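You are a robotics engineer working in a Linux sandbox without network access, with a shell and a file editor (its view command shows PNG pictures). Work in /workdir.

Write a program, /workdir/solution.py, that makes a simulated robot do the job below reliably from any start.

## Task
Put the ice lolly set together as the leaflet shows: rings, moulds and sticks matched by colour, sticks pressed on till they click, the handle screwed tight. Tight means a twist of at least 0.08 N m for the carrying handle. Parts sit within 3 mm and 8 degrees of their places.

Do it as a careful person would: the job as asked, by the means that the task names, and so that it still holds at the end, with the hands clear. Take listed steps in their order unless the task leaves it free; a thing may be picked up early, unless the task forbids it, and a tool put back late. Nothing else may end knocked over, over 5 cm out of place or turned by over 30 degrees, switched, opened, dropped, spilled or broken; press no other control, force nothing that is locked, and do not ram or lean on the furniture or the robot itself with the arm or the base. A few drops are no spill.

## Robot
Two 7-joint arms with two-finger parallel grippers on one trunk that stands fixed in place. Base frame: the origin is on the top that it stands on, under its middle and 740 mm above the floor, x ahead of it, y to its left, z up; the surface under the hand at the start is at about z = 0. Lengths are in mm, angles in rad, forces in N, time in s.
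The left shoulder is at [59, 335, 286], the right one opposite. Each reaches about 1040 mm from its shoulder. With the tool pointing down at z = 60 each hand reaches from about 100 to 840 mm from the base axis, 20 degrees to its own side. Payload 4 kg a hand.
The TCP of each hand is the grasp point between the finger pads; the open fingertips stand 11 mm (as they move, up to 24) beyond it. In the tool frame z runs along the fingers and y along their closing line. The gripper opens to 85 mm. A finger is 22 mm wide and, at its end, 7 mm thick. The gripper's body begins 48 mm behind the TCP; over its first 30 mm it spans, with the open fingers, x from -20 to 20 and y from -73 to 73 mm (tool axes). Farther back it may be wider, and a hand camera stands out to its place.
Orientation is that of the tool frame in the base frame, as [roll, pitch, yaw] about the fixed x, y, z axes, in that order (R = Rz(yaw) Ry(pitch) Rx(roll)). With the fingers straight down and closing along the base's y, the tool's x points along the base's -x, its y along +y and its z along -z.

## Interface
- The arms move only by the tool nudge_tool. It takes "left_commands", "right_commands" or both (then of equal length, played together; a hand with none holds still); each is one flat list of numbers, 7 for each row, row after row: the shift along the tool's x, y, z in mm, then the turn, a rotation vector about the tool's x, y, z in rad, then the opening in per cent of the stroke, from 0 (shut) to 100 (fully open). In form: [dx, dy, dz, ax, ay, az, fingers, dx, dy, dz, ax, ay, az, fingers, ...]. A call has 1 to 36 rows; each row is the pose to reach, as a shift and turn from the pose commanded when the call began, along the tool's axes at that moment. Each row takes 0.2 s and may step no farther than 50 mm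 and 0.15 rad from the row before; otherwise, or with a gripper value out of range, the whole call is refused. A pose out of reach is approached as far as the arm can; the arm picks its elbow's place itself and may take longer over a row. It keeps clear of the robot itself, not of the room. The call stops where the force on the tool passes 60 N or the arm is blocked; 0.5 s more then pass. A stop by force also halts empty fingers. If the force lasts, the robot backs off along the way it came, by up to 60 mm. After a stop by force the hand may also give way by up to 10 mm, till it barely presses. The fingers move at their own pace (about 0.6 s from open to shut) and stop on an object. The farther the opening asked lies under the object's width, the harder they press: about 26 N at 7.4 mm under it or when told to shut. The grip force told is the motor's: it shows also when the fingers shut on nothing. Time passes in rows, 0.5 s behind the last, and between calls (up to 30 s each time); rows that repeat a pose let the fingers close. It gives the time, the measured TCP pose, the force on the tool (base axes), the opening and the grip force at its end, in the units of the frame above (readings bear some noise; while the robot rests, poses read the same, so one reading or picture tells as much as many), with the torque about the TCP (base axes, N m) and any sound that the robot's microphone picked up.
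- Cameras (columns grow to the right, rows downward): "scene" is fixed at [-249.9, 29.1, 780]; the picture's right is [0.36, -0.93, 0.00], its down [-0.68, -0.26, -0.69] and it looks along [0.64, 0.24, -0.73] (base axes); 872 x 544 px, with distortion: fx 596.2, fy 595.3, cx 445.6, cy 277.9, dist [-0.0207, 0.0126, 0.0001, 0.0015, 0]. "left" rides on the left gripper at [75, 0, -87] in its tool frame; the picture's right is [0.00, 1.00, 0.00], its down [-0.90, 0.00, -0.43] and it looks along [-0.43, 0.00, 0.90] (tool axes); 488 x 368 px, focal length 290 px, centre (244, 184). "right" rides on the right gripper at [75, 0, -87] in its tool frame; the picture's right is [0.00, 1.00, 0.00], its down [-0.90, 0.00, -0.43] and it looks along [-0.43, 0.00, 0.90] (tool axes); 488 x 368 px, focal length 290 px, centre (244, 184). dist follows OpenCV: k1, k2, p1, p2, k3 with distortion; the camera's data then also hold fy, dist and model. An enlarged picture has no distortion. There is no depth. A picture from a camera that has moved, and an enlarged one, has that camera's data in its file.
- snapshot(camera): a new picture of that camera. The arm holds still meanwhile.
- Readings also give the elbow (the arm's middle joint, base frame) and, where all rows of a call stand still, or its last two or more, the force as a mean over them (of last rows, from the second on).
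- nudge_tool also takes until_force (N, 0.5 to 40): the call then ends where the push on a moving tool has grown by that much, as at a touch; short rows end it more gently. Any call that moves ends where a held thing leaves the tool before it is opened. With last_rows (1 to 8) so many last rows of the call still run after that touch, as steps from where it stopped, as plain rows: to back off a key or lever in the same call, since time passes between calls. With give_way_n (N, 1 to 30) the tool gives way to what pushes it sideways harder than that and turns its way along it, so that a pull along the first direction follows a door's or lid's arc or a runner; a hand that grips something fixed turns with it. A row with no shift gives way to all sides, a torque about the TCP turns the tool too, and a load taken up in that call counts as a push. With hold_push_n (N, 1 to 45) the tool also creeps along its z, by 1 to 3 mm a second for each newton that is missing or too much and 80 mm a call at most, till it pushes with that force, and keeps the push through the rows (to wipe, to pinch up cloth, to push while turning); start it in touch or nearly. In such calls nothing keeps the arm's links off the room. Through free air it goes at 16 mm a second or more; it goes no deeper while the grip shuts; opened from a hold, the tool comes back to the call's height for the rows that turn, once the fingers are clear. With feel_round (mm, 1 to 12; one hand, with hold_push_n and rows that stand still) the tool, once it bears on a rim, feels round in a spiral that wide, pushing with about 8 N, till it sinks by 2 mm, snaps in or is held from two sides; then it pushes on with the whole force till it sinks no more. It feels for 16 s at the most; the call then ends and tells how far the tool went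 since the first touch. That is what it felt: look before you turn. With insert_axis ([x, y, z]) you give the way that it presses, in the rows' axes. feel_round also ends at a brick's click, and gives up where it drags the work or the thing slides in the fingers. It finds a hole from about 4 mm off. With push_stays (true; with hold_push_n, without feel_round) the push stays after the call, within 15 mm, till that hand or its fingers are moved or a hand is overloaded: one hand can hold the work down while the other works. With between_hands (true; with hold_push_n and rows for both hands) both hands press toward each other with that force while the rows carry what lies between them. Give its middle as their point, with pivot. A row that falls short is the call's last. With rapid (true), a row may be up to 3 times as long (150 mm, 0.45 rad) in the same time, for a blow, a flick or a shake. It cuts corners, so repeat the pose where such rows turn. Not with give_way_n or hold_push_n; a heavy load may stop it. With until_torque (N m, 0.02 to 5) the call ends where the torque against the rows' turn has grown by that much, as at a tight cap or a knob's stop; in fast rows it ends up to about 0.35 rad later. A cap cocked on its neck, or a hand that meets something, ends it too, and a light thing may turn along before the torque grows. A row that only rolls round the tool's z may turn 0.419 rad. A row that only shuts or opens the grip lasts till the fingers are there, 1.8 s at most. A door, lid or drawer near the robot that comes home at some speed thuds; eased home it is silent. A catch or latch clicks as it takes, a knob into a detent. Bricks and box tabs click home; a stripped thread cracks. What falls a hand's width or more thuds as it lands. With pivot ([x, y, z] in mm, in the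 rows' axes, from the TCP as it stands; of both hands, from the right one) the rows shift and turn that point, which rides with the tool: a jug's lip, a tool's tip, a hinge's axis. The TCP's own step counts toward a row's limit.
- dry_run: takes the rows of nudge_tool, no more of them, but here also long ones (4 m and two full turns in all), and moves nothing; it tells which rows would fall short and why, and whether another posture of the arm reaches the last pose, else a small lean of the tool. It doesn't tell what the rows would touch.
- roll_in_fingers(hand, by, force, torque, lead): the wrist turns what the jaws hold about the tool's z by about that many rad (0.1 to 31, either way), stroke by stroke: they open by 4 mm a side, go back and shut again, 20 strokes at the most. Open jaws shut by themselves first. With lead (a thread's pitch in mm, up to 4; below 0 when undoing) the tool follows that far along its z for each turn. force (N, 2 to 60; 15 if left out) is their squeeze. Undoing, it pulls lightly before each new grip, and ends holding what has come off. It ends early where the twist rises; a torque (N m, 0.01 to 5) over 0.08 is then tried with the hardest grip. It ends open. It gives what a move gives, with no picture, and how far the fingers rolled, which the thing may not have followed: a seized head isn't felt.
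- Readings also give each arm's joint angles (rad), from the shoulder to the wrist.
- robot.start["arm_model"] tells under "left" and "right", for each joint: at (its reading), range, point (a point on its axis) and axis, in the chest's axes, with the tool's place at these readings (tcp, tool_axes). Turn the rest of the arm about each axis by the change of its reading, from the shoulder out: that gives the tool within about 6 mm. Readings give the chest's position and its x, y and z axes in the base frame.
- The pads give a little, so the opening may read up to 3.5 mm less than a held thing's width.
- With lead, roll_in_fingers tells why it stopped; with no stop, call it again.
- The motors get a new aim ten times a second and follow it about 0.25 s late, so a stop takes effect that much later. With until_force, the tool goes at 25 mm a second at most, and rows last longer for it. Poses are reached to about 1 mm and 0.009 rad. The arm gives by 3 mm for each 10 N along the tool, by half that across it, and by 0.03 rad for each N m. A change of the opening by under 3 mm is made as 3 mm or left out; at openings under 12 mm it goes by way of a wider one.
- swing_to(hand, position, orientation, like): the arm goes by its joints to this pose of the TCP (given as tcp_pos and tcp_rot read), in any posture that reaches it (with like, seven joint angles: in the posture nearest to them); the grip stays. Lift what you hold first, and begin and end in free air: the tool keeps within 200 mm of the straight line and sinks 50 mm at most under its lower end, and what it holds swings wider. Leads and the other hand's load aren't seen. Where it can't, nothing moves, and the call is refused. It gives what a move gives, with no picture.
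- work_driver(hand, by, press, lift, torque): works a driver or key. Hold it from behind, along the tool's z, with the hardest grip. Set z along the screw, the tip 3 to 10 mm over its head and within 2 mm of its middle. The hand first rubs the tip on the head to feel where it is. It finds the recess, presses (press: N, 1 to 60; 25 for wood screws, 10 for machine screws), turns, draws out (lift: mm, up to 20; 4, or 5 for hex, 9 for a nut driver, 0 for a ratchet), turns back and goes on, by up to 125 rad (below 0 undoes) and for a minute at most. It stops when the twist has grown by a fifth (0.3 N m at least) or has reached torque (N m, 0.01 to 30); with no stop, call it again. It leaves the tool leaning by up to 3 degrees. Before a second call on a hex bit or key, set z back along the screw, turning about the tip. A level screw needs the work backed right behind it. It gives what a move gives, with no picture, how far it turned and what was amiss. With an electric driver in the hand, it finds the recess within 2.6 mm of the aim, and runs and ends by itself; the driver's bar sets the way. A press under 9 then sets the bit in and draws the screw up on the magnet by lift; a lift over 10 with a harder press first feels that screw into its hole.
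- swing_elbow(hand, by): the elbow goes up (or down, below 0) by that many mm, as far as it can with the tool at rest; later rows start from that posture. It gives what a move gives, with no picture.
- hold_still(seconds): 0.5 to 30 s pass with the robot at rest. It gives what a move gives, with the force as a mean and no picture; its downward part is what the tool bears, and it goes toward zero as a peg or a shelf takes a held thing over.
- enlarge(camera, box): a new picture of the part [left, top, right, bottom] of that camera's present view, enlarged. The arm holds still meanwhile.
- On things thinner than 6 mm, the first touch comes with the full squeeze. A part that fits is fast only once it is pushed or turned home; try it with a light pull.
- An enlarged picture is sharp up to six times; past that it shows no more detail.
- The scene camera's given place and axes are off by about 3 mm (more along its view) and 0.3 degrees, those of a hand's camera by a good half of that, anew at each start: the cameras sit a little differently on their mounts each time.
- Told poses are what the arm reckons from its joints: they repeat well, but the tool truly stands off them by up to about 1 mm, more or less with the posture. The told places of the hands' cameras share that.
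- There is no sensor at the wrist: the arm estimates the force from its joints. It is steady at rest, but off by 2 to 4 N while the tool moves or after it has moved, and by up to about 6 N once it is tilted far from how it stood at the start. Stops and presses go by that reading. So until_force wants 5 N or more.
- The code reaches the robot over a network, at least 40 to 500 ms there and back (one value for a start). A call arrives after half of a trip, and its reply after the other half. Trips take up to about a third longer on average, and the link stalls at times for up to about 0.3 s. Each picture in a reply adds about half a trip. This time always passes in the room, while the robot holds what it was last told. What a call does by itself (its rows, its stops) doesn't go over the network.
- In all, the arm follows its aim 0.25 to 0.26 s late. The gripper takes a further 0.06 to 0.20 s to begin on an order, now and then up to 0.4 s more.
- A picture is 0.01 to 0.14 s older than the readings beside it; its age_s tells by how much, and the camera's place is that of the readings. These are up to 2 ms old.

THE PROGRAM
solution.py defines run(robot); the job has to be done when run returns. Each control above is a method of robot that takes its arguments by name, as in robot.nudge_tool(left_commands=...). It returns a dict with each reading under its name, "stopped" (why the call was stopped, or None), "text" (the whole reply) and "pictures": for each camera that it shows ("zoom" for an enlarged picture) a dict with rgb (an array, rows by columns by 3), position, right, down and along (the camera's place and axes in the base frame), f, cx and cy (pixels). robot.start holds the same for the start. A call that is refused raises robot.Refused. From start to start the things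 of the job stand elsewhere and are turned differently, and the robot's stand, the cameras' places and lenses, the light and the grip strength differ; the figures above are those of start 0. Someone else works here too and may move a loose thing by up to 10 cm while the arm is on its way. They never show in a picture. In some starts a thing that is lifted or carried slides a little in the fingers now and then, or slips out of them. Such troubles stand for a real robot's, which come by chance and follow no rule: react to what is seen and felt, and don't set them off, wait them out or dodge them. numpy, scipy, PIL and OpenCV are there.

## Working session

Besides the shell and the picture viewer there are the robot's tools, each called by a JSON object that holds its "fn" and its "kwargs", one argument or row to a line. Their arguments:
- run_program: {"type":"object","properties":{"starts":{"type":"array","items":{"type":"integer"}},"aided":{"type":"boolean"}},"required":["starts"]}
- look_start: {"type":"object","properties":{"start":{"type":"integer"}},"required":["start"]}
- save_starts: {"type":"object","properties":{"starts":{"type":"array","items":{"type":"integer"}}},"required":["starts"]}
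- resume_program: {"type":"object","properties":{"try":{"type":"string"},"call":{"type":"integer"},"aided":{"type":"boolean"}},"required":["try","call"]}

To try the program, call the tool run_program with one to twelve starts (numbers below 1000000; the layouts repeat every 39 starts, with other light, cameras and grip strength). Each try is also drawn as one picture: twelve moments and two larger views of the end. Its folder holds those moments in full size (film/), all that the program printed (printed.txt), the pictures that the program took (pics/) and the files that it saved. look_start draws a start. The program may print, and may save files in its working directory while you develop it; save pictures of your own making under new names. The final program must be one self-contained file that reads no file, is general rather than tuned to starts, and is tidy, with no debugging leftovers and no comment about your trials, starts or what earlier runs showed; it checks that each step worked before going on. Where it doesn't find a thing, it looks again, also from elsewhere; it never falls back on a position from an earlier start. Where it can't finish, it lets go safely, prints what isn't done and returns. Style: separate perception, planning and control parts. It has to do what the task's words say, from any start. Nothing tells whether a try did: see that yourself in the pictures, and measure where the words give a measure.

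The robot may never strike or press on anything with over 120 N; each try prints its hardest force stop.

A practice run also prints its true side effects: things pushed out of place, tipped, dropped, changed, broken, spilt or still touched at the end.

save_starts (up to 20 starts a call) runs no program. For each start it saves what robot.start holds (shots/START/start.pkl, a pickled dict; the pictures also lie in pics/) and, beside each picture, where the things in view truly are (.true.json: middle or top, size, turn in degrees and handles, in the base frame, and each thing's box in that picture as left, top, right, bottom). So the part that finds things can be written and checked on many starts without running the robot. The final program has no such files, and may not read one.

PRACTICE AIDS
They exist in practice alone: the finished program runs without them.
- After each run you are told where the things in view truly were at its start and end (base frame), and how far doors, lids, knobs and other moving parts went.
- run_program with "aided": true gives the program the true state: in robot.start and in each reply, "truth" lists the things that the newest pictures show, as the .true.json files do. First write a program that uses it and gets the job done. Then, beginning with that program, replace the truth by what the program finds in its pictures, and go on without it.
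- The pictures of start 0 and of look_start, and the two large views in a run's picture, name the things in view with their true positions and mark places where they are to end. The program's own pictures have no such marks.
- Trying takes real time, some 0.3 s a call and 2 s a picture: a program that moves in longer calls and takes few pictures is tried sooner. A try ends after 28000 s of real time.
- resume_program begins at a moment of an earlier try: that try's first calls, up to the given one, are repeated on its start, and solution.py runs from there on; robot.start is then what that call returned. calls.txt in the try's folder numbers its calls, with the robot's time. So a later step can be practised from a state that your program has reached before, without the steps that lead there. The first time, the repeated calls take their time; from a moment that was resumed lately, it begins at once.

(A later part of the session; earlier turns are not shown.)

```bash
cd /workdir; cat src/00_head.py src/10_shapes.py src/20_view.py
```

```text
"""Puts the ice lolly set together: moulds into the rings, sticks onto the moulds, handle onto the stud.

The file runs from the bottom layer up: geometry, shapes, perception, planning, control, the job.
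Lengths are in mm, angles in rad, forces in N, torques in N m; places are in the robot's base frame.
"""
import itertools
from contextlib import contextmanager, suppress
from dataclasses import dataclass, replace
from functools import cache, cached_property
from typing import NamedTuple

import cv2
import numpy as np
from scipy import ndimage
from scipy.sparse.csgraph import dijkstra
from scipy.spatial.transform import Rotation

HANDS = ("left", "right")
COLOURS = ("blue", "green", "red")
X, Y, UP = np.eye(3)


# ======================================================================================
# Geometry
# ======================================================================================

def norm(v):
    return np.linalg.norm(v, axis=-1)


def unit(v):
    v = np.asarray(v, float)
    return v / np.maximum(norm(v), 1e-9)[..., None]


def wrap(angle):
    return (angle + np.pi) % (2 * np.pi) - np.pi


def ramp(value, zero, one):
    return np.clip((value - zero) / (one - zero), 0, 1)


def heading(angle):
    """Level unit vector(s) at this angle from the base's x."""
    return np.stack([np.cos(angle), np.sin(angle), np.zeros_like(angle, dtype=float)], -1)


def turn(axis, angle):
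    """Rotation matrices about one unit axis, for one angle or an array of them."""
    k = np.array([[0, -axis[2], axis[1]], [axis[2], 0, -axis[0]], [-axis[1], axis[0], 0]], float)
    angle = np.asarray(angle, float)[..., None, None]
    return np.eye(3) + np.sin(angle) * k + (1 - np.cos(angle)) * (k @ k)


def from_rotvec(v):
    return Rotation.from_rotvec(v).as_matrix()


def to_rotvec(rot):
    return Rotation.from_matrix(rot).as_rotvec()


def angle_between(a, b):
    return float(np.arccos(np.clip(unit(a) @ unit(b), -1, 1)))


def rotation_onto(a, b):
    """The smallest rotation that takes direction a to direction b."""
    return from_rotvec(unit(np.cross(a, b)) * angle_between(a, b))


def frame_about(axis):
    """Frame(s) whose z is this axis and whose y is level."""
    side = unit(np.cross(UP, axis) + 1e-6 * Y)
    return np.stack([np.cross(side, axis), side, axis], -1)


def pointing_down(yaw):
    """Tool axes with the fingers straight down and the camera's side towards this yaw."""
    return np.column_stack([heading(yaw), np.cross(-UP, heading(yaw)), -UP])


@dataclass
class Pose:
    """A place and axes; both may carry a leading batch dimension."""
    pos: np.ndarray
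    rot: np.ndarray

    def __getitem__(self, index):
        return Pose(self.pos[index], self.rot[index])

    def __matmul__(self, other):
        return Pose(self.pos + (self.rot @ other.pos[..., None])[..., 0], self.rot @ other.rot)

    def inverse(self):
        back = np.swapaxes(self.rot, -1, -2)
        return Pose(-(back @ self.pos[..., None])[..., 0], back)

    def apply(self, points):
        """Points (K, 3) given in these axes, in the outer frame: (..., K, 3)."""
        return points @ np.swapaxes(self.rot, -1, -2) + self.pos[..., None, :]

    def local(self, points):
        """Points of the outer frame in these axes."""
        return (points - self.pos) @ self.rot

    def local_columns(self, points):
        """As local, but quicker for many points (3, N) of single precision."""
        return np.float32(self.rot.T) @ (points - np.float32(self.pos)[:, None])

    def shifted(self, by):
        return Pose(self.pos + by, self.rot)

    def backed(self, by):
        """Drawn back along its own z."""
        return Pose(self.pos - by * self.rot[..., 2], self.rot)


ORIGIN = Pose(np.zeros(3), np.eye(3))


def flat_pose(x, y, yaw):
    return Pose(np.stack([x, y, np.zeros_like(x, dtype=float)], -1), turn(UP, yaw))


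def axial_pose(foot, axis=UP):
    return Pose(np.asarray(foot, float), frame_about(unit(axis)))


# ======================================================================================
# Solids. Each tells its distance from points (3, N), and its outline as seen from an eye:
# points on it, with outward normals that stand square to the line of sight.
# ======================================================================================

OUTLINE_STEP = 2.5


@dataclass(eq=False)
class Box:
    """Its outline is that of its +z face."""
    pose: Pose
    half: np.ndarray
    tint: str = "pale"

    @classmethod
    def spanning(cls, low, high, frame=ORIGIN, tint="pale"):
        low, high = np.array(low, float), np.array(high, float)
        return cls(frame @ ORIGIN.shifted((low + high) / 2), (high - low) / 2, tint)

    @property
    def bounds(self):
        return self.pose.pos, norm(self.half)

    def distance(self, points):
        over = np.abs(self.pose.local_columns(points)) - self.half[:, None].astype(np.float32)
        return np.sqrt((np.maximum(over, 0) ** 2).sum(0)) + np.minimum(over.max(0), 0)

    def corners(self):
        return self.pose.apply(self.half * list(itertools.product((-1, 1), repeat=3)))

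    def outline(self, eye):
        points, normals = [], []
        for out, along in ((X, Y), (-X, Y), (Y, X), (-Y, X)):
            span = self.half @ along
            edge = self.half * (out + UP) + np.arange(4 - span, span - 3, 2 * OUTLINE_STEP)[:, None] * along
            normal = unit(np.cross(along, edge - self.pose.local(eye)))
            points.append(edge)
            normals.append(normal * np.sign(normal @ out)[:, None])
        return self.pose.apply(np.vstack(points)), np.vstack(normals) @ self.pose.rot.T


class Profile:
    """The side view of a turned body: corners (height, radius) from its foot to its top."""

    CELL, BORDER = 0.25, 30.0

    def __init__(self, *corners):
        self.corners = np.array([(corners[0][0], 0), *corners, (corners[-1][0], 0)], float)
        self.length, self.radius = self.corners.max(0)
        heights = np.arange(-self.BORDER, self.length + self.BORDER, self.CELL)[:, None]
        inside = np.arange(0, self.radius + self.BORDER, self.CELL) < self.radius_at(heights)
        self.field = self.CELL * (ndimage.distance_transform_edt(~inside) - ndimage.distance_transform_edt(inside))
        self.field -= np.sign(self.field) * self.CELL / 2

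    def radius_at(self, height):
        return np.interp(height, *self.corners.T, left=0, right=0)

    def distance(self, height, radius):
        row, column = (height + self.BORDER) / self.CELL, radius / self.CELL
        near_row, near_column = np.clip(row, 0, len(self.field) - 1), np.minimum(column, self.field.shape[1] - 1)
        beyond = self.CELL * np.sqrt((row - near_row) ** 2 + (column - near_column) ** 2)
        return self.field[(near_row + 0.5).astype(int), (near_column + 0.5).astype(int)] + beyond

    @cached_property
    def slopes(self):
        """The outward normal of each side, as its angle above the level."""
        rise, spread = np.diff(self.corners, axis=0).T
        return np.arctan2(-spread, rise)

    @cached_property
    def rims(self):
        """Samples round the corners: height, radius, azimuth, and the range of their normals' slopes."""
        return np.array([(height, radius, azimuth, low, high)
                         for (height, radius), low, high in zip(self.corners[1:], self.slopes, self.slopes[1:])
                         for azimuth in np.linspace(0, 2 * np.pi, int(2 * np.pi * radius / OUTLINE_STEP), False)]).T

    @cached_property
    def flanks(self):
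        """Samples along the sides: height, radius and their normals' slope."""
        return np.array([(*(a + (b - a) * (height - a[0]) / (b[0] - a[0])), slope)
                         for a, b, slope in zip(self.corners, self.corners[1:], self.slopes)
                         for height in np.arange(a[0] + 1, b[0], OUTLINE_STEP)]).T

    def outline(self, eye):
        height, radius, slope = self.flanks
        facing = (radius + np.tan(slope) * (height - eye[2])) / max(np.hypot(*eye[:2]), 1e-6)
        edge_on = np.abs(facing) < 1
        samples = [np.array([height[edge_on], radius[edge_on],
                             np.arctan2(eye[1], eye[0]) + side * np.arccos(facing[edge_on]), slope[edge_on]])
                   for side in (-1, 1)]
        height, radius, azimuth, low, high = self.rims
        slope = np.arctan((heading(azimuth) @ eye - radius) / (height - eye[2] + 1e-6))
        samples.append(np.array([height, radius, azimuth, slope])[:, (low <= slope) & (slope <= high)])
        height, radius, azimuth, slope = np.hstack(samples)[..., None]
        out = heading(azimuth[:, 0])
        return radius * out + height * UP, np.cos(slope) * out + np.sin(slope) * UP


@dataclass(eq=False)
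class Turned:
    pose: Pose
    profile: Profile
    tint: str = "pale"

    @property
    def bounds(self):
        half = self.profile.length / 2
        return self.pose.pos + half * self.pose.rot[:, 2], np.hypot(half, self.profile.radius)

    def distance(self, points):
        x, y, z = self.pose.local_columns(points)
        return self.profile.distance(z, np.sqrt(x * x + y * y))

    def outline(self, eye):
        points, normals = self.profile.outline(self.pose.local(eye))
        return self.pose.apply(points), normals @ self.pose.rot.T


@dataclass(eq=False)
class Balls:
    centres: np.ndarray
    radii: np.ndarray
    tint = None

    @cached_property
    def bounds(self):
        middle = self.centres.mean(0)
        return middle, (norm(self.centres - middle) + self.radii).max()

    def distance(self, points):
        squares = (points ** 2).sum(0) - 2 * self.centres @ points + (self.centres ** 2).sum(-1)[:, None]
        return (np.sqrt(np.maximum(squares, 0)) - self.radii[:, None]).min(0)


def gaps(solids, centres, radii=0.0, far=40.0):
    """The gap from each sphere (..., 3) to the nearest solid, capped at far."""
    points = np.ascontiguousarray(centres.reshape(-1, 3).T, np.float32)
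    sizes = np.broadcast_to(np.float32(radii), centres.shape[:-1]).ravel()
    gap = np.full(len(sizes), far, np.float32)
    if len(sizes):
        low, high, largest, squares = points.min(1), points.max(1), sizes.max(), (points ** 2).sum(0)
        for solid in solids:
            middle, reach = solid.bounds
            within = reach + far + largest
            if norm(middle - np.clip(middle, low, high)) < within:
                near = slice(None) if reach > 200 else np.flatnonzero(
                    squares - np.float32(2 * middle) @ points < np.float32(within ** 2 - middle @ middle))
                gap[near] = np.minimum(gap[near], solid.distance(points[:, near]) - sizes[near])
    return gap.reshape(centres.shape[:-1])


# ======================================================================================
# The shapes of the set, of the things round it and of the robot
# ======================================================================================

PROFILES = {
    "mould": Profile((0, 12.7), (1.5, 14.2), (30, 14.2), (62, 17.9), (78, 17.9)),
    "stick": Profile((0, 2.8), (2, 4.25), (49, 4.25), (49, 14.6), (53, 14.6), (53, 20.5), (55.5, 21), (57.5, 20.4),
                     (58, 7.5), (92, 7.5), (95, 4.6)),
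    "handle": Profile((0, 10), (16, 10), (34, 7), (105, 7), (111, 15.6), (127, 15.6), (132, 12)),
}
COUNTS = {"mould": 2, "stick": 2, "handle": 1}    # of each colour
STAND_FLOOR, RING_TOP, BOSS_TOP, STUD_TOP = 10.0, 36.0, 30.0, 44.0
RING_COLOURS = ("red", "green", "blue") * 2       # anticlockwise from the stand's own x
RING_FLOORS = 60 * heading(np.arange(6) * np.pi / 3) + STAND_FLOOR * UP
RING = Profile((0, 19), (RING_TOP - STAND_FLOOR, 19))
STICK_SEAT = 25.0                                 # a clicked stick's foot above its mould's foot
THREAD_START, THREAD_PITCH = 35.0, 1.25           # the handle's foot where it meets the thread


def panel(foot, top, width, tint):
    """A card that leans from a foot line to a top line, both along x; its +z face is on the -y side."""
    foot, top = np.array(foot, float), np.array(top, float)
    slope = unit(top - foot)
    frame = Pose(foot, np.column_stack([X, slope, np.cross(X, slope)]))
    return Box.spanning((-width / 2, 0, -4), (width / 2, norm(top - foot), 0), frame, tint)


# Solids without a tint are kept clear of, but not looked for.
FIXTURES = {
    "stand": [Turned(ORIGIN, Profile((0, 88), (STAND_FLOOR, 88))),
              Turned(ORIGIN, Profile((0, 12), (BOSS_TOP, 10), (BOSS_TOP, 4), (STUD_TOP, 4)), None),
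              *(Turned(axial_pose(floor), RING, colour) for floor, colour in zip(RING_FLOORS, RING_COLOURS))],
    "leaflet": [panel((0, -96.5, 1), (0, 58.5, 265), 420, "pale"), panel((0, 92.5, 0), (0, 58.5, 262), 420, None),
                Box.spanning((-205, -75, 0), (205, 85, 25), tint=None)],
    "stick board": [Box.spanning((-100, -115, 0), (100, 115, 8)),
                    *(Box.spanning((x - 17, -100, 8), (x + 17, 100, 60)) for x in (0, -70)),
                    Box.spanning((62, -4, 8), (70, 4, 22), tint=None)],
    "mould board": [Box.spanning((-72, -110, 8), (72, 110, 24)), Box.spanning((-75, -115, 0), (75, 115, 8))],
}
# The holes and pegs that hold a part upright: where its foot stands, and how far it must rise to come free.
SOCKETS = {
    ("mould", "mould board"): (np.array([(x, y, 8) for x in (-36, 36) for y in (-70, 0, 70)], float), 16.0),
    ("stick", "stick board"): (np.array([(x, y, 11) for x in (-70, 0) for y in (-70, 0, 70)], float), 49.0),
    ("handle", "stick board"): (np.array([(66, 0, 8)], float), 14.0),
    ("mould", "stand"): (RING_FLOORS, RING_TOP - STAND_FLOOR),
    ("stick", "stand"): (RING_FLOORS + STICK_SEAT * UP, 53.0),
    ("handle", "stand"): (np.array([BOSS_TOP * UP]), STUD_TOP - BOSS_TOP),
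}


@dataclass(eq=False)
class Thing:
    """A fixture or a part; a part's z runs along it, from its foot."""
    kind: str
    colour: str
    pose: Pose
    support: float = 0.0          # the share of its outline that the pictures bear out
    load: tuple = ()              # parts that move with a fixture, in its frame

    @property
    def name(self):
        return f"{self.colour} {self.kind}" if self.colour in COLOURS else self.kind

    @property
    def length(self):
        return PROFILES[self.kind].length if self.kind in PROFILES else 0.0

    @property
    def axis(self):
        return self.pose.rot[:, 2]

    def at(self, height):
        return self.pose.pos + np.multiply.outer(height, self.axis)

    @property
    def middle(self):
        return self.at(self.length / 2)

    def placed(self, pose):
        return replace(self, pose=pose)

    def carried(self, by):
        """The thing as it stands when the frame that it is given in has this pose."""
        return self.placed(by @ self.pose)

    def offset_from(self, other):
        """How far apart two estimates of a thing are, at their worst."""
        if self.kind in PROFILES:
            ends = np.array([0, self.length])
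            return norm(self.at(ends) - other.at(ends)).max()
        return norm(self.pose.apply(RING_FLOORS) - other.pose.apply(RING_FLOORS)).max()

    @cached_property
    def solids(self):
        if self.kind in PROFILES:
            return [Turned(self.pose, PROFILES[self.kind], self.colour)]
        return [replace(solid, pose=self.pose @ solid.pose) for solid in FIXTURES[self.kind] + solids_of(self.load)]

    def skin(self):
        return self.pose.apply(skin_points(self.kind))


@cache
def skin_points(kind):
    """Points all over a part's surface, in its own frame."""
    profile = PROFILES[kind]
    heights = np.arange(4, profile.length, 8.0)
    rings = [*profile.corners[1:-1], *zip(heights, profile.radius_at(heights))]
    return np.vstack([radius * heading(np.linspace(0, 2 * np.pi, int(radius / 2) + 4, False)) + height * UP
                      for height, radius in rings])


def sockets(kind, fixture):
    return fixture.pose.apply(SOCKETS.get((kind, fixture.kind), [np.zeros((0, 3))])[0])


def holder_of(part, fixtures):
    """The fixture in whose socket a part stands, or None."""
    for fixture in fixtures:
        leeway = (8, 8, 13 if fixture.kind == "stand" else 22)
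        if part.axis[2] > 0.93 and (norm((sockets(part.kind, fixture) - part.pose.pos) / leeway) < 1).any():
            return fixture
    return None


def solids_of(things):
    return [solid for thing in things for solid in thing.solids]


TABLE = Box.spanning((-2000, -2000, -400), (2000, 2000, 0), tint=None)
# The mast between the arms: its foot, bracket and pole.
MAST = [Turned(ORIGIN, Profile((0, 48), (70, 48)), None), Box.spanning((-50, -30, 70), (84, 30, 118), tint=None),
        Box.spanning((-30, -30, 0), (30, 30, 900), axial_pose((10, 0, 100), (-0.18, 0, 1)), None)]
COLUMN = Profile((0, 54), (336, 54))              # an arm's fixed first link

STROKE = 85.0


def fingertip(width):
    """How far the fingertips stand beyond the TCP at this opening."""
    return float(np.interp(width, (0, 17, 38, 60, 85), (24, 23.5, 22, 18.5, 11)))


def finger_balls(width):
    """Spheres (x, y, z, radius in the tool frame) that fill the finger on the +y side, and its linkage."""
    tip, pad = fingertip(width), width / 2
    knuckle = np.array([pad + 22, tip - 50])
    crank = np.array([np.interp(width, (0, 38, 85), (53, 60, 62)), np.interp(width, (0, 38, 85), (-63, -73, -87))])
    finger = [(x, pad + 3, tip - 3, 3.3) for x in (-7.7, 0, 7.7)]
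    finger += [(x, pad + y, tip - 1, 1.2) for x in (-9.8, 9.8) for y in (1.2, 5.3)]
    finger += [(x, pad + 3, tip - z, 3) for x in (-8, 8) for z in (9, 16, 23, 30)]
    finger += [(x, pad + 7, tip - z, 7) for x in (-3, 3) for z in (12, 22, 32)]
    linkage = [(x, pad + 9, tip - 44, 9) for x in (-6, 6)]
    linkage += [(x, *(knuckle + (crank - knuckle) * t), 8.5) for x in (-6, 6) for t in (0, 0.33, 0.67, 1)]
    linkage += [(x, (pad + 7) * (1 - t) + 13 * t, (tip - 44) * (1 - t) - 78 * t, 8) for x in (-12, 12) for t in (0.25, 0.6)]
    return np.array(finger), np.array(linkage)


@cache
def gripper_balls(width):
    """Spheres that fill the gripper, its camera and the wrist, in the tool frame: centres and radii."""
    finger = np.vstack(finger_balls(width))
    rows = [*finger, *finger * (1, -1, 1, 1), (0, 0, -67, 20), (0, -23, -85, 21), (0, 23, -85, 21)]
    rows += [(*(26 * heading(a)[:2]), -115, 15) for a in np.arange(8) * np.pi / 4]
    rows += [(0, 0, z, 41) for z in (-140, -170, -200, -230)] + [(0, 0, z, 48) for z in (-265, -305)]
    rows += [(-42, 0, -96, 19), (-42, 0, -110, 19), (82, 0, -100, 20), (54, 0, -114, 9)]
    rows += [(62, y, -152, 15) for y in (-33, -11, 11, 33)] + [(42, y, -152, 15) for y in (-33, 33)]
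    rows = np.array(rows, float)
    return rows[:, :3], rows[:, 3]


# ======================================================================================
# Perception: pictures
# ======================================================================================

TINTS = (*COLOURS, "pale")


def chroma(rgb):
    """Two measures that shade hardly changes: red against green, and how bluish a pixel is.

    Wood, card and white plastic differ in the second alone."""
    red, green, blue = cv2.split(np.log(cv2.GaussianBlur(rgb, (0, 0), 0.7) + 6))
    return red - green + 0.47 * (blue - green), blue - green


class Eye:
    """What is learnt about a hand's camera: how it sees the table's wood, and how it sits on its mount."""

    def __init__(self):
        self.wood = None
        self.mount = ORIGIN

    def balance(self, views):
        measures = np.array([chroma(view.rgb[:len(view.rgb) * 3 // 5]) for view in views])
        self.wood = float(np.median(measures[:, 0])), float(np.percentile(measures[:, 1], 35))


class View:
    """One picture of a hand's camera."""

    def __init__(self, picture, eye, tool, width):
        self.eye, self.rgb = eye, picture["rgb"].astype(np.float32)
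        axes = np.column_stack([picture[name] for name in ("right", "down", "along")])
        self.told = Pose(np.array(picture["position"], float), Rotation.from_matrix(axes).as_matrix())
        self.focal, self.centre = picture["f"], np.array([picture["cx"], picture["cy"]]) - 0.5
        self.open = self.beside_fingers(tool, width)

    @property
    def camera(self):
        return self.told @ self.eye.mount

    def project(self, points):
        local = self.camera.local(points)
        return self.centre + self.focal * local[..., :2] / np.maximum(local[..., 2:], 1)

    def beside_fingers(self, tool, width):
        """The pixels that the hand's own fingers don't hide."""
        mask = np.ones(self.rgb.shape[:2], np.float32)
        corners = np.array(list(itertools.product((-1, 1), repeat=3)))
        for balls in finger_balls(width):
            points = (balls[:, None, :3] + (balls[:, None, 3:] + 0.7) * corners).reshape(-1, 3)
            for side in (1, -1):
                self.blank(mask, tool.apply(points * (1, side, 1)))
        return mask

    def blank(self, mask, points):
        """Sets the mask to 0 where the hull of these points is."""
        if len(points):
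            cv2.fillConvexPoly(mask, cv2.convexHull(np.clip(self.project(points), -2e4, 2e4).astype(np.int32)), 0)

    def beside(self, solids, margin=0.0):
        """The pixels that these turned solids don't cover."""
        mask, circle = np.ones_like(self.open), heading(np.arange(24) * np.pi / 12)
        for solid in solids:
            rings = [solid.pose.apply((radius + margin) * circle + height * UP) for height, radius in solid.profile.corners]
            for points in map(np.vstack, zip(rings, rings[1:])):
                self.blank(mask, points[self.camera.local(points)[:, 2] > 20])
        return mask

    @cached_property
    def tints(self):
        """How much each pixel has of each tint. Pale runs from the table's wood, at 0, to white, at 1."""
        ruddy, bluish = (measure - wood for measure, wood in zip(chroma(self.rgb), self.eye.wood))
        light = np.log(cv2.GaussianBlur(self.rgb[..., 1], (0, 0), 0.7) + 6)
        dark = np.clip(np.median(light[:len(light) * 3 // 5]) - light, 0, 0.8)
        blue = ramp(bluish + 0.3 * dark, 0.44, 0.66) * ramp(ruddy, 0.2, 0.1)      # its flanks mirror the wood
        green = ramp(ruddy, -0.08, -0.32) * ramp(bluish, 0.55, 0.35)
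        red = ramp(ruddy, 0.08, 0.3)
        pale = np.clip(bluish / 0.4, -0.2, 1) * np.maximum(1 - blue - green - red, 0)
        return np.dstack([blue, green, red, pale]).astype(np.float32)

    def sample(self, image, points):
        """The image's values at points (N, K, 3); 0 outside it."""
        return cv2.remap(image, self.project(points).astype(np.float32), None, cv2.INTER_LINEAR)

    def covers(self, points):
        return self.sample(self.open, points[None])[0] > 0.99


# ======================================================================================
# Perception: fitting shapes to the edges in pictures
# ======================================================================================

@dataclass
class Edges:
    """Points on a thing's outline, and how far along their normals one picture has the edge."""
    points: np.ndarray
    normals: np.ndarray
    offsets: np.ndarray
    contrasts: np.ndarray
    pixel: float                  # a pixel's size at the thing


def open_outline(solid, view, others):
    """The part of a solid's outline that is in the picture, isn't hidden and has another tint behind it."""
    eye = view.camera.pos
    points, normals = solid.outline(eye)
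    keep = view.covers(points) if len(points) else np.zeros(0, bool)
    points, normals = points[keep], normals[keep]
    starts, sights = (points + 0.9 * normals)[:, None], unit(points - eye)[:, None]
    before = starts - sights * np.geomspace(3, 240, 40)[:, None]
    keep = gaps([other for other in others if other is not solid], before, far=1).min(-1, initial=1) > 0.3
    if isinstance(solid, Turned):
        alike = [other for other in others if other is not solid and other.tint == solid.tint != "pale"]
        keep &= gaps([solid], starts + sights * np.sinh(np.linspace(-2, 2, 51))[:, None] * 25, far=1).min(-1, initial=1) > 0.3
        keep &= gaps(alike, starts + sights * np.arange(-6, 250, 6)[:, None], far=3).min(-1, initial=3) > 1.5
    return points[keep], normals[keep]


def plain_contrast(view, probes, normals, pixel):
    """The steps in brightness, of either sign, that run along an outline; in shade, pale things show by these alone."""
    along = np.cross(normals, unit(probes[:, 0] - view.camera.pos))[:, None] * 2 * pixel
    light = [np.log(view.sample(view.rgb, probes + side * along) + 10) for side in (-1, 1)]
    first, second = (shade[:, 2:-6] - shade[:, 6:-2] for shade in light)
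    return 0.4 * ramp(norm(first + second) - norm(first - second), 0.08, 0.32)


def find_edges(solid, view, others, reach):
    """Looks up to reach mm to either side of the outline for a step from the solid's tint to another."""
    points, normals = open_outline(solid, view, others)
    if len(points) < 3:
        return None
    pixel = np.median(view.camera.local(points)[:, 2]) / view.focal
    step = max(pixel / 2, reach / 16)
    count = int(reach / step) + 2
    offsets = np.arange(-count - 4, count + 5) * step
    probes = points[:, None] + offsets[:, None] * normals[:, None]
    tint, rgb = view.sample(view.tints, probes)[..., TINTS.index(solid.tint)], view.sample(view.rgb, probes)
    contrast = np.clip((tint[:, :-8] - tint[:, 8:]) * (3 if solid.tint == "pale" else 1), 0, 1)
    if solid.tint == "pale":
        contrast = np.maximum(contrast, plain_contrast(view, probes, normals, pixel))
    steepness = norm(rgb[:, 5:-3] - rgb[:, 3:-5])
    in_view = view.sample(view.open, probes)
    merit = steepness * contrast * (1 - 0.4 * (offsets[4:-4] / offsets[-5]) ** 2) * in_view[:, :-8] * in_view[:, 8:]
    rows, best = np.arange(len(points)), merit[:, 1:-1].argmax(1) + 1
    low, peak, high = (steepness[rows, best + k] for k in (-1, 0, 1))
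    shift = np.clip((high - low) / np.maximum(2 * (2 * peak - low - high), 1e-3), -1, 1)
    return Edges(points, normals, offsets[best + 4] + shift * step, contrast[rows, best], pixel)


def twist_rows(edges, about, axes):
    """How each edge point moves along its normal with a shift and a turn about a point, in these axes."""
    return np.hstack([edges.normals @ axes, np.cross(edges.points - about, edges.normals) @ axes])


def twisted(pose, twist, about, axes):
    spin = from_rotvec(axes @ twist[3:])
    return Pose(about + spin @ (pose.pos - about) + axes @ twist[:3], spin @ pose.rot)


# How far a first estimate may be off: shifts and turns, one standard deviation each.
LOOSE = np.array([10, 10, 10, 0.3, 0.3, 0.3])
ON_THE_TABLE = np.array([10, 10, 0.15, 1e-4, 1e-4, 0.1])
CLOSE_UP_FIXTURE = np.array([10, 10, 0.5, 0.002, 0.002, 0.1])
CLOSE_UP_STANDING = np.array([6, 6, 0.7, 0.015, 0.015, 0.015])
CLOSE_UP_LYING = np.array([6, 6, 1.2, 0.04, 0.04, 0.1])
IN_ITS_SEAT = np.array([0.7, 0.7, 2, 0.005, 0.005, 0.005])
IN_THE_FINGERS = np.array([1, 0.8, 1, 0.015, 0.02, 0.02])         # these two in the tool's axes
SLID_IN_THE_FINGERS = np.array([3, 0.8, 3, 0.015, 0.06, 0.02])
SWELL = 0.3                       # how much fatter or thinner than it is a thing may look
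MOUNT = np.array([1.2, 1.2, 1.8, 0.003, 0.003, 0.003])


def fit(things, views, around=(), reaches=(7, 4, 2.5), spread=None, axes=ORIGIN.rot, eyes=()):
    """The things, moved until their outlines lie on the pictures' edges.

    around are the solids that may hide them. The mounts of the eyes named are set right as well."""
    if not things:
        return []
    spreads = [(LOOSE if thing.kind in PROFILES else ON_THE_TABLE) if spread is None else spread for thing in things]
    stiffness = np.concatenate([*spreads, *[MOUNT] * len(eyes), np.full(len(things), SWELL)]) ** -2.0
    moved = np.zeros(len(stiffness))
    for reach in reaches:
        others, found = [*around, *solids_of(things)], []
        for (index, thing), view in itertools.product(enumerate(things), views):
            for edges in filter(None, (find_edges(solid, view, others, reach) for solid in thing.solids if solid.tint)):
                rows = np.zeros((len(edges.points), len(things) + len(eyes), 6))
                rows[:, index] = twist_rows(edges, thing.middle, axes)
                if view.eye in eyes:
                    rows[:, len(things) + eyes.index(view.eye)] = -twist_rows(edges, view.camera.pos, view.camera.rot)
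                found.append((rows.reshape(len(rows), -1), edges.offsets, edges.contrasts,
                              np.full(len(rows), 0.3 + 0.7 * edges.pixel), np.full(len(rows), index)))
        if not found:
            return [replace(thing, support=0.0) for thing in things]
        rows, offsets, contrasts, noise, owners = map(np.concatenate, zip(*found))
        rows = np.hstack([rows, np.eye(len(things))[owners]])
        change, moved[-len(things):] = np.zeros(len(moved)), 0
        for tolerance in np.geomspace(reach / 1.5, reach / 5, 6):
            weights = contrasts / noise ** 2 / (1 + ((offsets - rows @ change) / tolerance) ** 2) ** 2
            change = np.linalg.solve(rows.T @ (rows * weights[:, None]) + np.diag(stiffness),
                                     rows.T @ (weights * offsets) - stiffness * moved)
        moved += change
        borne_out = (np.abs(offsets - rows @ change) < 0.4 + 1.1 * noise) * ramp(contrasts, 0.1, 0.4)
        twists = change[:-len(things)].reshape(-1, 6)
        things = [replace(thing, pose=twisted(thing.pose, twist, thing.middle, axes),
                          support=borne_out[owners == index].sum() / ((owners == index).sum() + 8))
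                  for (index, thing), twist in zip(enumerate(things), twists)]
        for eye, twist in zip(eyes, twists[len(things):]):
            eye.mount = eye.mount @ Pose(twist[:3], from_rotvec(twist[3:]))
    return things
```

```bash
cd /workdir; cat src/30_find.py src/35_scene.py
```

```text
# ======================================================================================
# Perception: finding things in a set of pictures
# ======================================================================================

SURE = 0.7                        # the support from which on a part isn't looked for any more
SEEN = 0.45                       # the support from which on a close picture is taken to show a thing
GLIMPSED = 0.3                    # the least support of a thing that is taken to be there at all


class Volume:
    """For each cell of the space over the table, the mean of the tints that the pictures show there."""

    USUAL, WIDE = np.array([[(-20, -440, 0), (800, 720, 176)], [(-220, -520, 0), (980, 1040, 176)]], float)
    CELL = 4.0

    def __init__(self, views, fixtures, wide=False):
        self.low, high = self.WIDE if wide else self.USUAL
        self.shape = ((high - self.low) / self.CELL).astype(int)
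        self.values = np.zeros((*self.shape[[2, 1, 0]], len(TINTS)), np.float32)
        blocks = [solid.corners() for solid in solids_of(fixtures) if isinstance(solid, Box)]
        images = [without_white(view, fixtures) for view in views]
        self.seen = np.full(self.values.shape[:3], 0.5, np.float32)
        for layer, (values, seen) in enumerate(zip(self.values, self.seen)):
            for view, image in zip(views, images):
                tints, weight = self.layer(view, image, layer * self.CELL, blocks)
                values += tints * weight[..., None]
                seen += weight
            values /= seen[..., None]

    def layer(self, view, image, z, blocks):
        """A picture's tints laid on the level z, and where it sees that level past the blocks."""
        camera, size = view.camera, tuple(self.shape[:2])
        lens = np.array([[view.focal, 0, view.centre[0]], [0, view.focal, view.centre[1]], [0, 0, 1]])
        warp = lens @ camera.rot.T @ np.column_stack([self.CELL * X, self.CELL * Y, self.low + z * UP - camera.pos])
        tints, weight = (cv2.warpPerspective(source, warp, size, flags=cv2.INTER_LINEAR | cv2.WARP_INVERSE_MAP)
                         for source in (image, view.open))
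        weight *= warp[2, 0] * np.arange(size[0]) + warp[2, 1] * np.arange(size[1])[:, None] + warp[2, 2] > 0
        for corners in blocks:
            above = part_above(corners, z + 1)
            if len(above) and above[:, 2].max() < camera.pos[2] - 20:
                shadow = camera.pos + (above - camera.pos) * (camera.pos[2] - z) / (camera.pos[2] - above[:, 2:])
                cells = np.round((shadow - self.low)[:, :2] / self.CELL).astype(np.int32)
                cv2.fillConvexPoly(weight, cv2.convexHull(cells), 0)
        return tints, weight

    def read(self, points, tints):
        cells = np.clip(((points - self.low) / self.CELL + 0.5).astype(int), 0, self.shape - 1)
        return self.values[cells[..., 2], cells[..., 1], cells[..., 0], tints]

    def places(self, chosen):
        """The places of the cells chosen by a mask that begins at the table."""
        return self.low + self.CELL * np.argwhere(chosen)[:, ::-1]


def without_white(view, fixtures):
    """A picture's tints, less the white of the leaflet and the stand."""
    keep = np.ones(view.open.shape, np.float32)
    for fixture in fixtures:
        if fixture.kind in ("leaflet", "stand"):
            points = fixture.solids[0].outline(view.camera.pos)[0]
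            view.blank(keep, points[view.camera.local(points)[:, 2] > 20])
    return np.dstack([view.tints[..., :-1], view.tints[..., -1] * cv2.erode(keep, np.ones((5, 5)))])


def part_above(corners, z):
    """Points whose hull is the part of a convex body that lies above the level z."""
    high, low = corners[corners[:, 2] > z], corners[corners[:, 2] <= z]
    share = (high[:, None, 2:] - z) / (high[:, None, 2:] - low[:, 2:])
    return np.vstack([high, (high[:, None] + share * (low - high[:, None])).reshape(-1, 3)])


def distinct(things, apart, most):
    kept = []
    for thing in things:
        if all(thing.offset_from(other) > apart for other in kept):
            kept.append(thing)
            if len(kept) == most:
                break
    return kept


def propose_fixture(kind, volume, taken):
    """Likely places of a fixture: where its outline has its tints just inside, and not just outside."""
    probes = []
    for solid in FIXTURES[kind]:
        if solid.tint:
            points, normals = solid.outline(1e4 * UP)
            step = 1.0 if solid.tint in COLOURS else 0.3 if "board" in kind else 0.6
            probes += [(point - 3 * normal, point + 5 * normal, TINTS.index(solid.tint), step)
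                       for point, normal in zip(points, normals) if point[2] < 150]
    inside, outside, tints, steps = map(np.array, zip(*probes[::len(probes) // 70]))
    border, (width, height) = 60, volume.shape[:2]
    layer = cache(lambda z, tint: np.pad(volume.values[z, ..., tint], border, "edge"))
    best, yaws = np.zeros((2, height, width), np.float32)
    for yaw in np.arange(0, 2 * np.pi, np.radians(2 if kind == "leaflet" else 3)):
        cells = np.round(np.array([inside, outside]) @ turn(UP, yaw).T / volume.CELL).astype(int) + (border, border, 0)
        score = np.zeros_like(best)
        for (x, y, z), (u, v, _), tint, step in zip(*cells, tints, steps):
            rise = layer(z, tint)[y:y + height, x:x + width] - layer(z, tint)[v:v + height, u:u + width]
            score += np.clip(rise / np.float32(step), -0.3, 1)
        yaws[score > best] = yaw
        best = np.maximum(best, score)
    peaks = np.argwhere(best == ndimage.maximum_filter(best, 7))
    peaks = sorted(peaks, key=lambda peak: -best[tuple(peak)])[:60]
    things = [Thing(kind, "pale", flat_pose(*(volume.low[:2] + volume.CELL * np.array([x, y])), yaws[y, x]),
                    best[y, x] / len(tints)) for y, x in peaks]
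    return [thing for thing in things if gaps(taken, thing.pose.apply(inside * 0.85 + UP)).min() > 0][:4]


@cache
def part_template(kind):
    """Points about a part's middle, for each of its slices: five within it, then one on either side."""
    profile = PROFILES[kind]
    heights = np.array([*np.linspace(4, profile.length - 4, 9), *([54, 55, 56] if kind == "stick" else [])])
    radii = profile.radius_at(heights)[:, None, None]
    within, beside = np.array([0 * X, X, -X, Y, -Y]) * (radii - 4), np.array([Y, -Y]) * (radii + 6)
    return np.concatenate([within, beside], 1) + (heights[:, None, None] - profile.length / 2) * UP


def best_of_each_region(states, scores, count):
    regions = np.round(states[:, :2] / 40) @ (1000, 1)
    order = np.lexsort((-scores, regions))
    chosen = order[np.arange(len(order)) - np.searchsorted(regions[order], regions[order]) < count]
    chosen = chosen[np.argsort(-scores[chosen])[:1500]]
    return states[chosen], scores[chosen]


def propose_parts(kind, colour, volume, fixtures, solids, rng):
    """Likely poses of parts of one kind and colour: first those in the fixtures' sockets, then the loose ones.

    Random poses (middle and axis) walk uphill, towards having the tint within them and not beside them."""
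    template, half = part_template(kind), PROFILES[kind].length / 2
    places = volume.places(volume.values[..., TINTS.index(colour)] > 0.4)
    places = places[(gaps(solids, places, far=9) > (8 if colour == "pale" else 2)) & (places[:, 2] < 130)]
    if not len(places):
        return []

    def score(states):
        points = axial_pose(states[:, :3], states[:, 3:]).apply(template.reshape(-1, 3))
        tints = volume.read(points, TINTS.index(colour)).reshape(len(states), -1, 7)
        return (tints[..., :5].mean(-1) - (1.0 if colour == "pale" else 0.5) * tints[..., 5:].max(-1)).mean(-1)

    count = 80000 if colour == "pale" else 16000
    states = np.hstack([rng.choice(places, count) + rng.normal(0, 4, (count, 3)), unit(rng.normal(size=(count, 3)))])
    states, scores = best_of_each_region(states, np.concatenate([*map(score, np.split(states, 16))]), 25)
    for step in np.geomspace(5, 0.7, 50):
        tried = states + step * np.array([1, 1, 1, 0.04, 0.04, 0.04]) * rng.standard_normal(states.shape)
        tried_scores = score(tried)
        better = tried_scores > scores
        states[better], scores[better] = tried[better], tried_scores[better]
    states, scores = best_of_each_region(states, scores, 8)
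    upright = np.array([(*(foot + half * UP), *UP) for fixture in fixtures for foot in sockets(kind, fixture)])
    best = [*(upright[(score(upright) > 0.2) | (kind == "handle")] if len(upright) else []), *states[scores > 0.25 * scores[0]]]
    return distinct((Thing(kind, colour, axial_pose(state[:3] - half * unit(state[3:]), state[3:]))
                     for state in best), 18, 50)


def fixture_choices(kind, views, volume, taken):
    """The places of a fixture that the pictures bear out, each with its merit."""
    guesses = propose_fixture(kind, volume, taken)
    fits = [(guess, *fit([guess], views, taken, reaches=(10, 7, 4, 2.5))) for guess in guesses
            if guess.support > 0.55 * guesses[0].support]
    return {thing: guess.support + thing.support for guess, thing in fits if thing.support > GLIMPSED}


def find_fixtures(views, eyes):
    """The fixtures that the pictures show, by kind.

    The stand comes first and sets the cameras' mounts right; the boards look much alike and are chosen as a pair."""
    found = {}
    for kinds in (["stand"], ["leaflet"], ["stick board", "mould board"]):
        volume, taken = Volume(views, list(found.values())), solids_of(found.values())
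        merits = [fixture_choices(kind, views, volume, taken) for kind in kinds]
        choices = [things for things in itertools.product(*merits)
                   if all(norm(a.pose.pos - b.pose.pos) > 150 for a, b in itertools.combinations(things, 2))]
        for thing in max(choices, key=lambda things: sum(map(dict.get, merits, things)), default=()):
            found[thing.kind], = fit([thing], views, taken, reaches=(4, 2.5), eyes=eyes if thing.kind == "stand" else ())
    return found


def rivals(a, b):
    """Whether two parts claim the same room; a stick may stand in a mould, and a part on the stand."""
    if {a.kind, b.kind} == {"mould", "stick"}:
        mould, stick = (a, b) if a.kind == "mould" else (b, a)
        if mould.axis @ stick.axis > 0.9 and norm(stick.at(53) - mould.at(mould.length)) < 14:
            return False
    return a.offset_from(b) < 12 or any((gaps(one.solids, other.skin(), far=1) < -1.5).mean() > 0.06
                                        for one, other in ((a, b), (b, a)))


def pick_out(candidates):
    """The best borne-out parts, no more than the set has of each, and no two in the same room."""
    parts = []
    for part in sorted(candidates, key=lambda part: -part.support):
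        wanted = sum(other.name == part.name for other in parts) < COUNTS[part.kind]
        if wanted and part.support > GLIMPSED and not any(rivals(part, other) for other in parts):
            parts.append(part)
    return parts


def sunk(part, fixtures, solids):
    """How deep a part that stands in no socket reaches into the solids."""
    return 0.0 if holder_of(part, fixtures) else -gaps(solids, part.skin(), far=1).min()


def afloat(part, fixtures):
    """Whether a part hangs in the air, higher than it could lie on another."""
    return not holder_of(part, fixtures) and gaps([TABLE, *solids_of(fixtures)], part.skin()).min() > 25


def teetering(part, props):
    """Whether a part is at a slant at which it can't rest, with none of these solids near enough to prop it."""
    return 0.45 < abs(part.axis[2]) < 0.97 and gaps(props, part.skin()).min() > 12


def brought_down(part, views, fixtures, solids):
    """A part that seems to hover, as one seen from afar may, is put on what is under it if the pictures allow."""
    drop = gaps(solids, part.skin()).min()
    if drop < 4 or holder_of(part, fixtures):
        return part
    lower, = fit([part.placed(part.pose.shifted(-drop * UP))], views, solids, (9, 6, 4, 2.5), CLOSE_UP_LYING)
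    return lower if lower.support > part.support - 0.1 else part


def settled(part, fixtures, solids):
    """The part, moved a little up or down till it just bears on what is under it."""
    if holder := holder_of(part, fixtures):
        socket = min(sockets(part.kind, holder), key=lambda socket: norm(socket - part.pose.pos))
        if holder.kind != "stand":
            return part.placed(part.pose.shifted((socket - part.pose.pos) * UP))
        return part if part.kind == "handle" else part.placed(axial_pose(socket))
    lifts = np.arange(-4, 4.1, 0.5)
    free = gaps(solids, part.skin() + lifts[:, None, None] * UP, far=2).min(-1) > -0.3
    return part.placed(part.pose.shifted(lifts[free.argmax()] * UP)) if free[-1] and not free[0] else part


def flipped(part):
    """The part turned end for end; a stick's disc stays where it is."""
    return part.placed(axial_pose(part.at(111 if part.kind == "stick" else part.length), -part.axis))


def toppled_handles(stand):
    """Poses of a handle that leans across the stand, knob between two sticks; against its white, no tint shows them."""
    frames = [stand.pose @ Pose(np.zeros(3), turn(UP, angle)) for angle in np.radians(range(30, 360, 60))]
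    feet = np.array([(-38, 0, 17), (-25, 22, 17), (-25, -22, 17), (-8, 30, 17), (-8, -30, 17)], float)
    return [Thing("handle", "pale", frame @ axial_pose(foot, (48, 0, 107) - foot)) for frame in frames for foot in feet]


def doubt(part, ghosts):
    """How much more support a part needs for being where ones like it have been sought in vain."""
    return min(0.2 * sum(ghost.name == part.name and ghost.offset_from(part) < 20 for ghost in ghosts), SURE - GLIMPSED)


def find_parts(views, volume, fixtures, solids, certain, likely, ghosts):
    """The parts, besides the certain ones, that the pictures show among these fixtures and other solids."""
    solids, rng = [*solids, *solids_of(fixtures)], np.random.default_rng(0)
    stand = next(fixture for fixture in fixtures if fixture.kind == "stand")

    def credible(parts):
        """Those that can be there, with their support less the doubt; an empty mould looks much like a full one."""
        return [replace(part, support=part.support - doubt(part, ghosts)) for part in parts
                if sunk(part, fixtures, solids) < 4.5
                and (part.support > SURE or part.kind != "stick" or not holder_of(part, [stand]))]

    certain = [replace(part, support=1.0) for part in certain]
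    candidates = [*certain, *(part for part in fit(likely, views, solids + solids_of(certain))
                              if part.support > SURE - 0.15 + doubt(part, ghosts))]
    for colour, kind in [*itertools.product(COLOURS[::-1], ("mould", "stick")), ("pale", "handle")]:
        tries = 12
        for guess in propose_parts(kind, colour, volume, fixtures, solids, rng):
            sure = [part for part in pick_out(candidates) if part.support > SURE]
            if not tries or sum(part.name == guess.name for part in sure) == COUNTS[kind]:
                break
            if sunk(guess, fixtures, solids) > 13 or afloat(guess, fixtures) or any(rivals(guess, part) for part in sure):
                continue
            tries -= 1
            fitted = fit([guess], views, solids + solids_of(sure), reaches=(9, 6, 4, 2.5))
            if fitted[0].support > GLIMPSED and not holder_of(fitted[0], fixtures):
                fitted += fit([flipped(fitted[0])], views, solids + solids_of(sure), reaches=(9, 6, 4, 2.5))
            candidates += credible(fitted)
    others = [part for part in pick_out(candidates) if part.kind != "handle"]
    if not any(part.kind == "handle" and part.support > SURE for part in candidates):
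        for guess in toppled_handles(stand):
            candidates += credible(fit([guess], views, solids + solids_of(others), reaches=(9, 6, 4, 2.5)))
    props = solids_of([*fixtures, *others])
    candidates = [part for part in candidates if part.kind != "handle" or part.support > SURE or not teetering(part, props)]
    return [part for part in pick_out(candidates) if part not in certain]


def find_wall(volume, leaflet):
    """The wall behind the leaflet: it begins at the line where the table's wood gives way to a paler tint."""
    along, across = np.arange(-800, 800, 8.0)[:, None], np.arange(90, 320, 4.0)[:, None, None]
    best, wall = -np.inf, None
    for skew in np.radians(np.arange(-20, 21)):
        frame = leaflet.pose @ Pose(np.zeros(3), turn(UP, skew))
        pale = volume.read(frame.apply(along * X + across * Y), TINTS.index("pale")).mean(-1)
        steps = pale[4:] - pale[:-4]
        if steps.max() > best:
            best, start = steps.max(), across[steps.argmax()].item()
            wall = Box.spanning((-1500, start, 0), (1500, start + 300, 1500), frame, None)
    return wall


def find_bare_table(volume):
    """Places on a coarse grid where there is nothing but the table's wood for 90 mm round."""
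    bare = (np.abs(volume.values[0]).sum(-1) < 0.3) & (volume.seen[0] > 1)
    roomy = ndimage.distance_transform_edt(np.pad(bare, 1))[1:-1, 1:-1] * volume.CELL > 90
    grid = np.zeros_like(roomy)
    grid[::5, ::5] = True
    return volume.places((roomy & grid)[None])


def find_clutter(volume, solids):
    """Balls round the broad patches of colour on the table that are none of these solids."""
    patches = ndimage.binary_opening(volume.values[0, ..., :len(COLOURS)].max(-1) > 0.7, iterations=4)
    places = volume.places(patches[None])[::10]
    places = places[gaps(solids, places, far=60) > 50]
    return [Balls(places + 15 * UP, np.full(len(places), 35.0))] if len(places) else []


# ======================================================================================
# Perception: the scene as far as it is known
# ======================================================================================

TALLEST = 280.0                   # nothing on the table reaches higher


class Seat(NamedTuple):
    """A place on the stand: for a mould or a stick at one of the rings, or for the handle."""
    kind: str
    index: int = 0

    @property
    def colour(self):
        return "pale" if self.kind == "handle" else RING_COLOURS[self.index]


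SEATS = [*(Seat(kind, ring) for kind in ("mould", "stick") for ring in range(6)), Seat("handle")]


class Scene:
    """The fixtures, the parts that are in no hand, and the surroundings."""

    def __init__(self, columns):
        self.robot = [*MAST, *columns]
        self.fixtures, self.parts = {}, []
        self.fastened = set()     # the seats whose stick has clicked, or whose handle is tight
        self.ghosts = []          # the parts that weren't there when a hand came for them
        self.surroundings = [replace(TABLE, pose=TABLE.pose.shifted(TALLEST * UP))]       # till it has been seen
        self.bare = np.zeros((0, 3))

    @property
    def stand(self):
        return self.fixtures["stand"]

    def solids(self, *without):
        things = [thing for thing in (*self.fixtures.values(), *self.parts) if thing not in without]
        return [*self.surroundings, *self.robot, *solids_of(things)]

    def seated(self, seat):
        """The part as it is to stand in a seat."""
        return Thing(seat.kind, seat.colour, axial_pose(sockets(seat.kind, self.stand)[seat.index]))

    def seat_of(self, part):
        if holder_of(part, [self.stand]):
            seat = Seat(part.kind, int(norm(sockets(part.kind, self.stand) - part.pose.pos).argmin()))
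            return seat if seat.colour == part.colour else None
        return None

    def occupants(self):
        return {seat: part for part in self.parts if (seat := self.seat_of(part))}

    def loose(self):
        return [part for part in self.parts if not self.seat_of(part)]

    def settled(self, part, instead_of):
        return settled(part, self.fixtures.values(), self.solids(instead_of))

    def add(self, part):
        self.parts.append(part)
        self.ghosts = [ghost for ghost in self.ghosts if norm(ghost.middle - part.middle) > 30]

    def revise(self, old, new):
        self.parts[self.parts.index(old)] = new

    def move_stand(self, stand):
        """Takes the stand, with all that it carries, to be as newly found."""
        change = stand.pose @ self.stand.pose.inverse()
        for part in self.occupants().values():
            self.revise(part, part.carried(change))
        self.fixtures["stand"] = replace(stand, load=())

    def check_part(self, part, views):
        """Fits a part to close pictures and returns it as they have it, or None if they don't show it."""
        if seat := self.seat_of(part):
            return self.occupants()[seat] if self.check_stand(views) and self.shows(seat, views) else None
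        spread = CLOSE_UP_STANDING if part.axis[2] > 0.99 else CLOSE_UP_LYING
        found, = fit([part], views, self.solids(part), reaches=(9, 6, 4, 2), spread=spread)
        newest, = fit([found], views[-1:], self.solids(part), reaches=(2.5,), spread=IN_ITS_SEAT)
        if found.support < SEEN or newest.support < GLIMPSED:
            return None
        found = self.settled(found, part)
        self.revise(part, found)
        return found

    def check_stand(self, views):
        """Fits the stand and its load to close pictures that show enough of it; tells whether it may be there."""
        ring_tops = sockets("mould", self.stand) + RING.length * UP
        if np.any([view.covers(ring_tops) for view in views], 0).sum() < 3:
            return True
        occupants = self.occupants()
        load = tuple(self.seated(seat).carried(self.stand.pose.inverse()) for seat in occupants if seat.kind != "handle")
        around = self.solids(self.stand, *(part for part in occupants.values() if part.kind != "handle"))
        stand, = fit([replace(self.stand, load=load)], views, around, reaches=(8, 5, 3, 2), spread=CLOSE_UP_FIXTURE)
        if stand.support > SEEN:
            self.move_stand(stand)
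        return stand.support > SEEN

    def shows(self, seat, views, ghosts=()):
        """Whether the pictures bear out the part in a seat; a stick vouches for the mould that it hides."""
        occupants, above = self.occupants(), Seat("stick", seat.index)
        if seat.kind == "mould" and above in occupants and self.shows(above, views, ghosts):
            return True
        found, = fit([occupants[seat]], views, self.solids(occupants[seat]), reaches=(4, 2.5), spread=IN_ITS_SEAT)
        return found.support > GLIMPSED + doubt(found, ghosts)

    def take_in(self, views, eyes, held, wide):
        """Finds everything but the parts held anew in pictures of the whole table; tells whether they show the fixtures."""
        found = find_fixtures(views, eyes)
        if "stand" in found and "stand" in self.fixtures:
            stand = found.pop("stand")
            if stand.pose.rot[:, 0] @ self.stand.pose.rot[:, 0] < 0:       # it looks the same from opposite sides
                stand = stand.placed(Pose(stand.pose.pos, stand.pose.rot @ turn(UP, np.pi)))
            self.move_stand(stand)
        self.fixtures.update(found)
        if len(self.fixtures) < len(FIXTURES):
            return False
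        fixtures = list(self.fixtures.values())
        volume = Volume(views, fixtures, wide)
        riders = [part for seat, part in self.occupants().items() if self.shows(seat, views, self.ghosts)]
        parts = find_parts(views, volume, fixtures, [TABLE, *self.robot], [*riders, *held], self.loose(), self.ghosts)
        things = fit([*fixtures, *parts], views, [*self.robot, *solids_of(riders)], reaches=(3, 2), eyes=eyes)
        self.fixtures, self.parts = dict(zip(self.fixtures, things)), [*riders, *things[len(fixtures):]]
        self.surroundings = [TABLE, find_wall(volume, self.fixtures["leaflet"]),
                             *find_clutter(volume, [*self.robot, *solids_of(things)])]
        self.parts = [self.settled(brought_down(part, views, fixtures, self.solids(part)), part) for part in self.parts]
        for seat in self.occupants():
            if seat.kind == "stick":              # it stands on a mould, which it may hide
                mould = self.seated(Seat("mould", seat.index))
                self.parts = [mould, *(part for part in self.parts if part.kind != "mould" or not rivals(part, mould))]
        self.fastened &= set(self.occupants())
        self.bare = find_bare_table(volume)
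        return True


def check_held(held, view, tool, around):
    """The part in the fingers, in the tool frame, as a picture taken at this tool pose has it.

    One picture leaves much open, so the part is taken to sit as before unless another place explains clearly more."""
    def fitted(change, reaches, spread):
        return fit([held.carried(tool @ change)], [view], around, reaches, spread, tool.rot)[0]

    kept = fitted(ORIGIN, (4, 2.5, 1.5), IN_THE_FINGERS)
    if kept.support > 0.92:
        return kept.carried(tool.inverse())
    depth, pixel = norm(kept.middle - view.camera.pos), norm(tool.pos - view.camera.pos) / view.focal
    telling = view.open * view.beside([solid for solid in around if isinstance(solid, Turned) and (
        solid.tint == held.colour or norm(solid.bounds[0] - view.camera.pos) < depth + 20)], 1)
    evidence = (2 * ramp(view.tints[..., TINTS.index(held.colour)], 0.1, 0.5) - 1) * telling
    trust = 0.02 if held.colour == "pale" else 0.3                # in its tint; white in shade looks like wood

    def merit(part):
        """The outline borne out and the area of the right tint covered, less a toll for having moved."""
        area = (evidence * (1 - view.beside(part.solids))).sum() * pixel ** 2
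        toll = 0 if part is kept else 26 + part.offset_from(kept)
        return 100 * part.support + trust * area - (0.15 + 2 * trust) * toll

    down, grip = unit(tool.rot[2] * (-1, 0, -1)), np.array([0, 0, 12.0])
    for pivots in (np.arange(-2, 3) / 4, np.outer(np.arange(3, 9), (1, -1)).ravel() / 4):
        changes = [Pose(grip - spin @ grip + slide, spin) for spin in turn(Y, pivots)
                   for slide in (0 * X, 9 * down, 18 * down, 9 * spin @ held.axis, -9 * spin @ held.axis)]
        moved = [part for change in changes if (part := fitted(change, (8, 5, 3, 1.5), SLID_IN_THE_FINGERS)).support > SEEN]
        if moved or kept.support > GLIMPSED:
            break
    return max([kept, *moved], key=merit).carried(tool.inverse())
```

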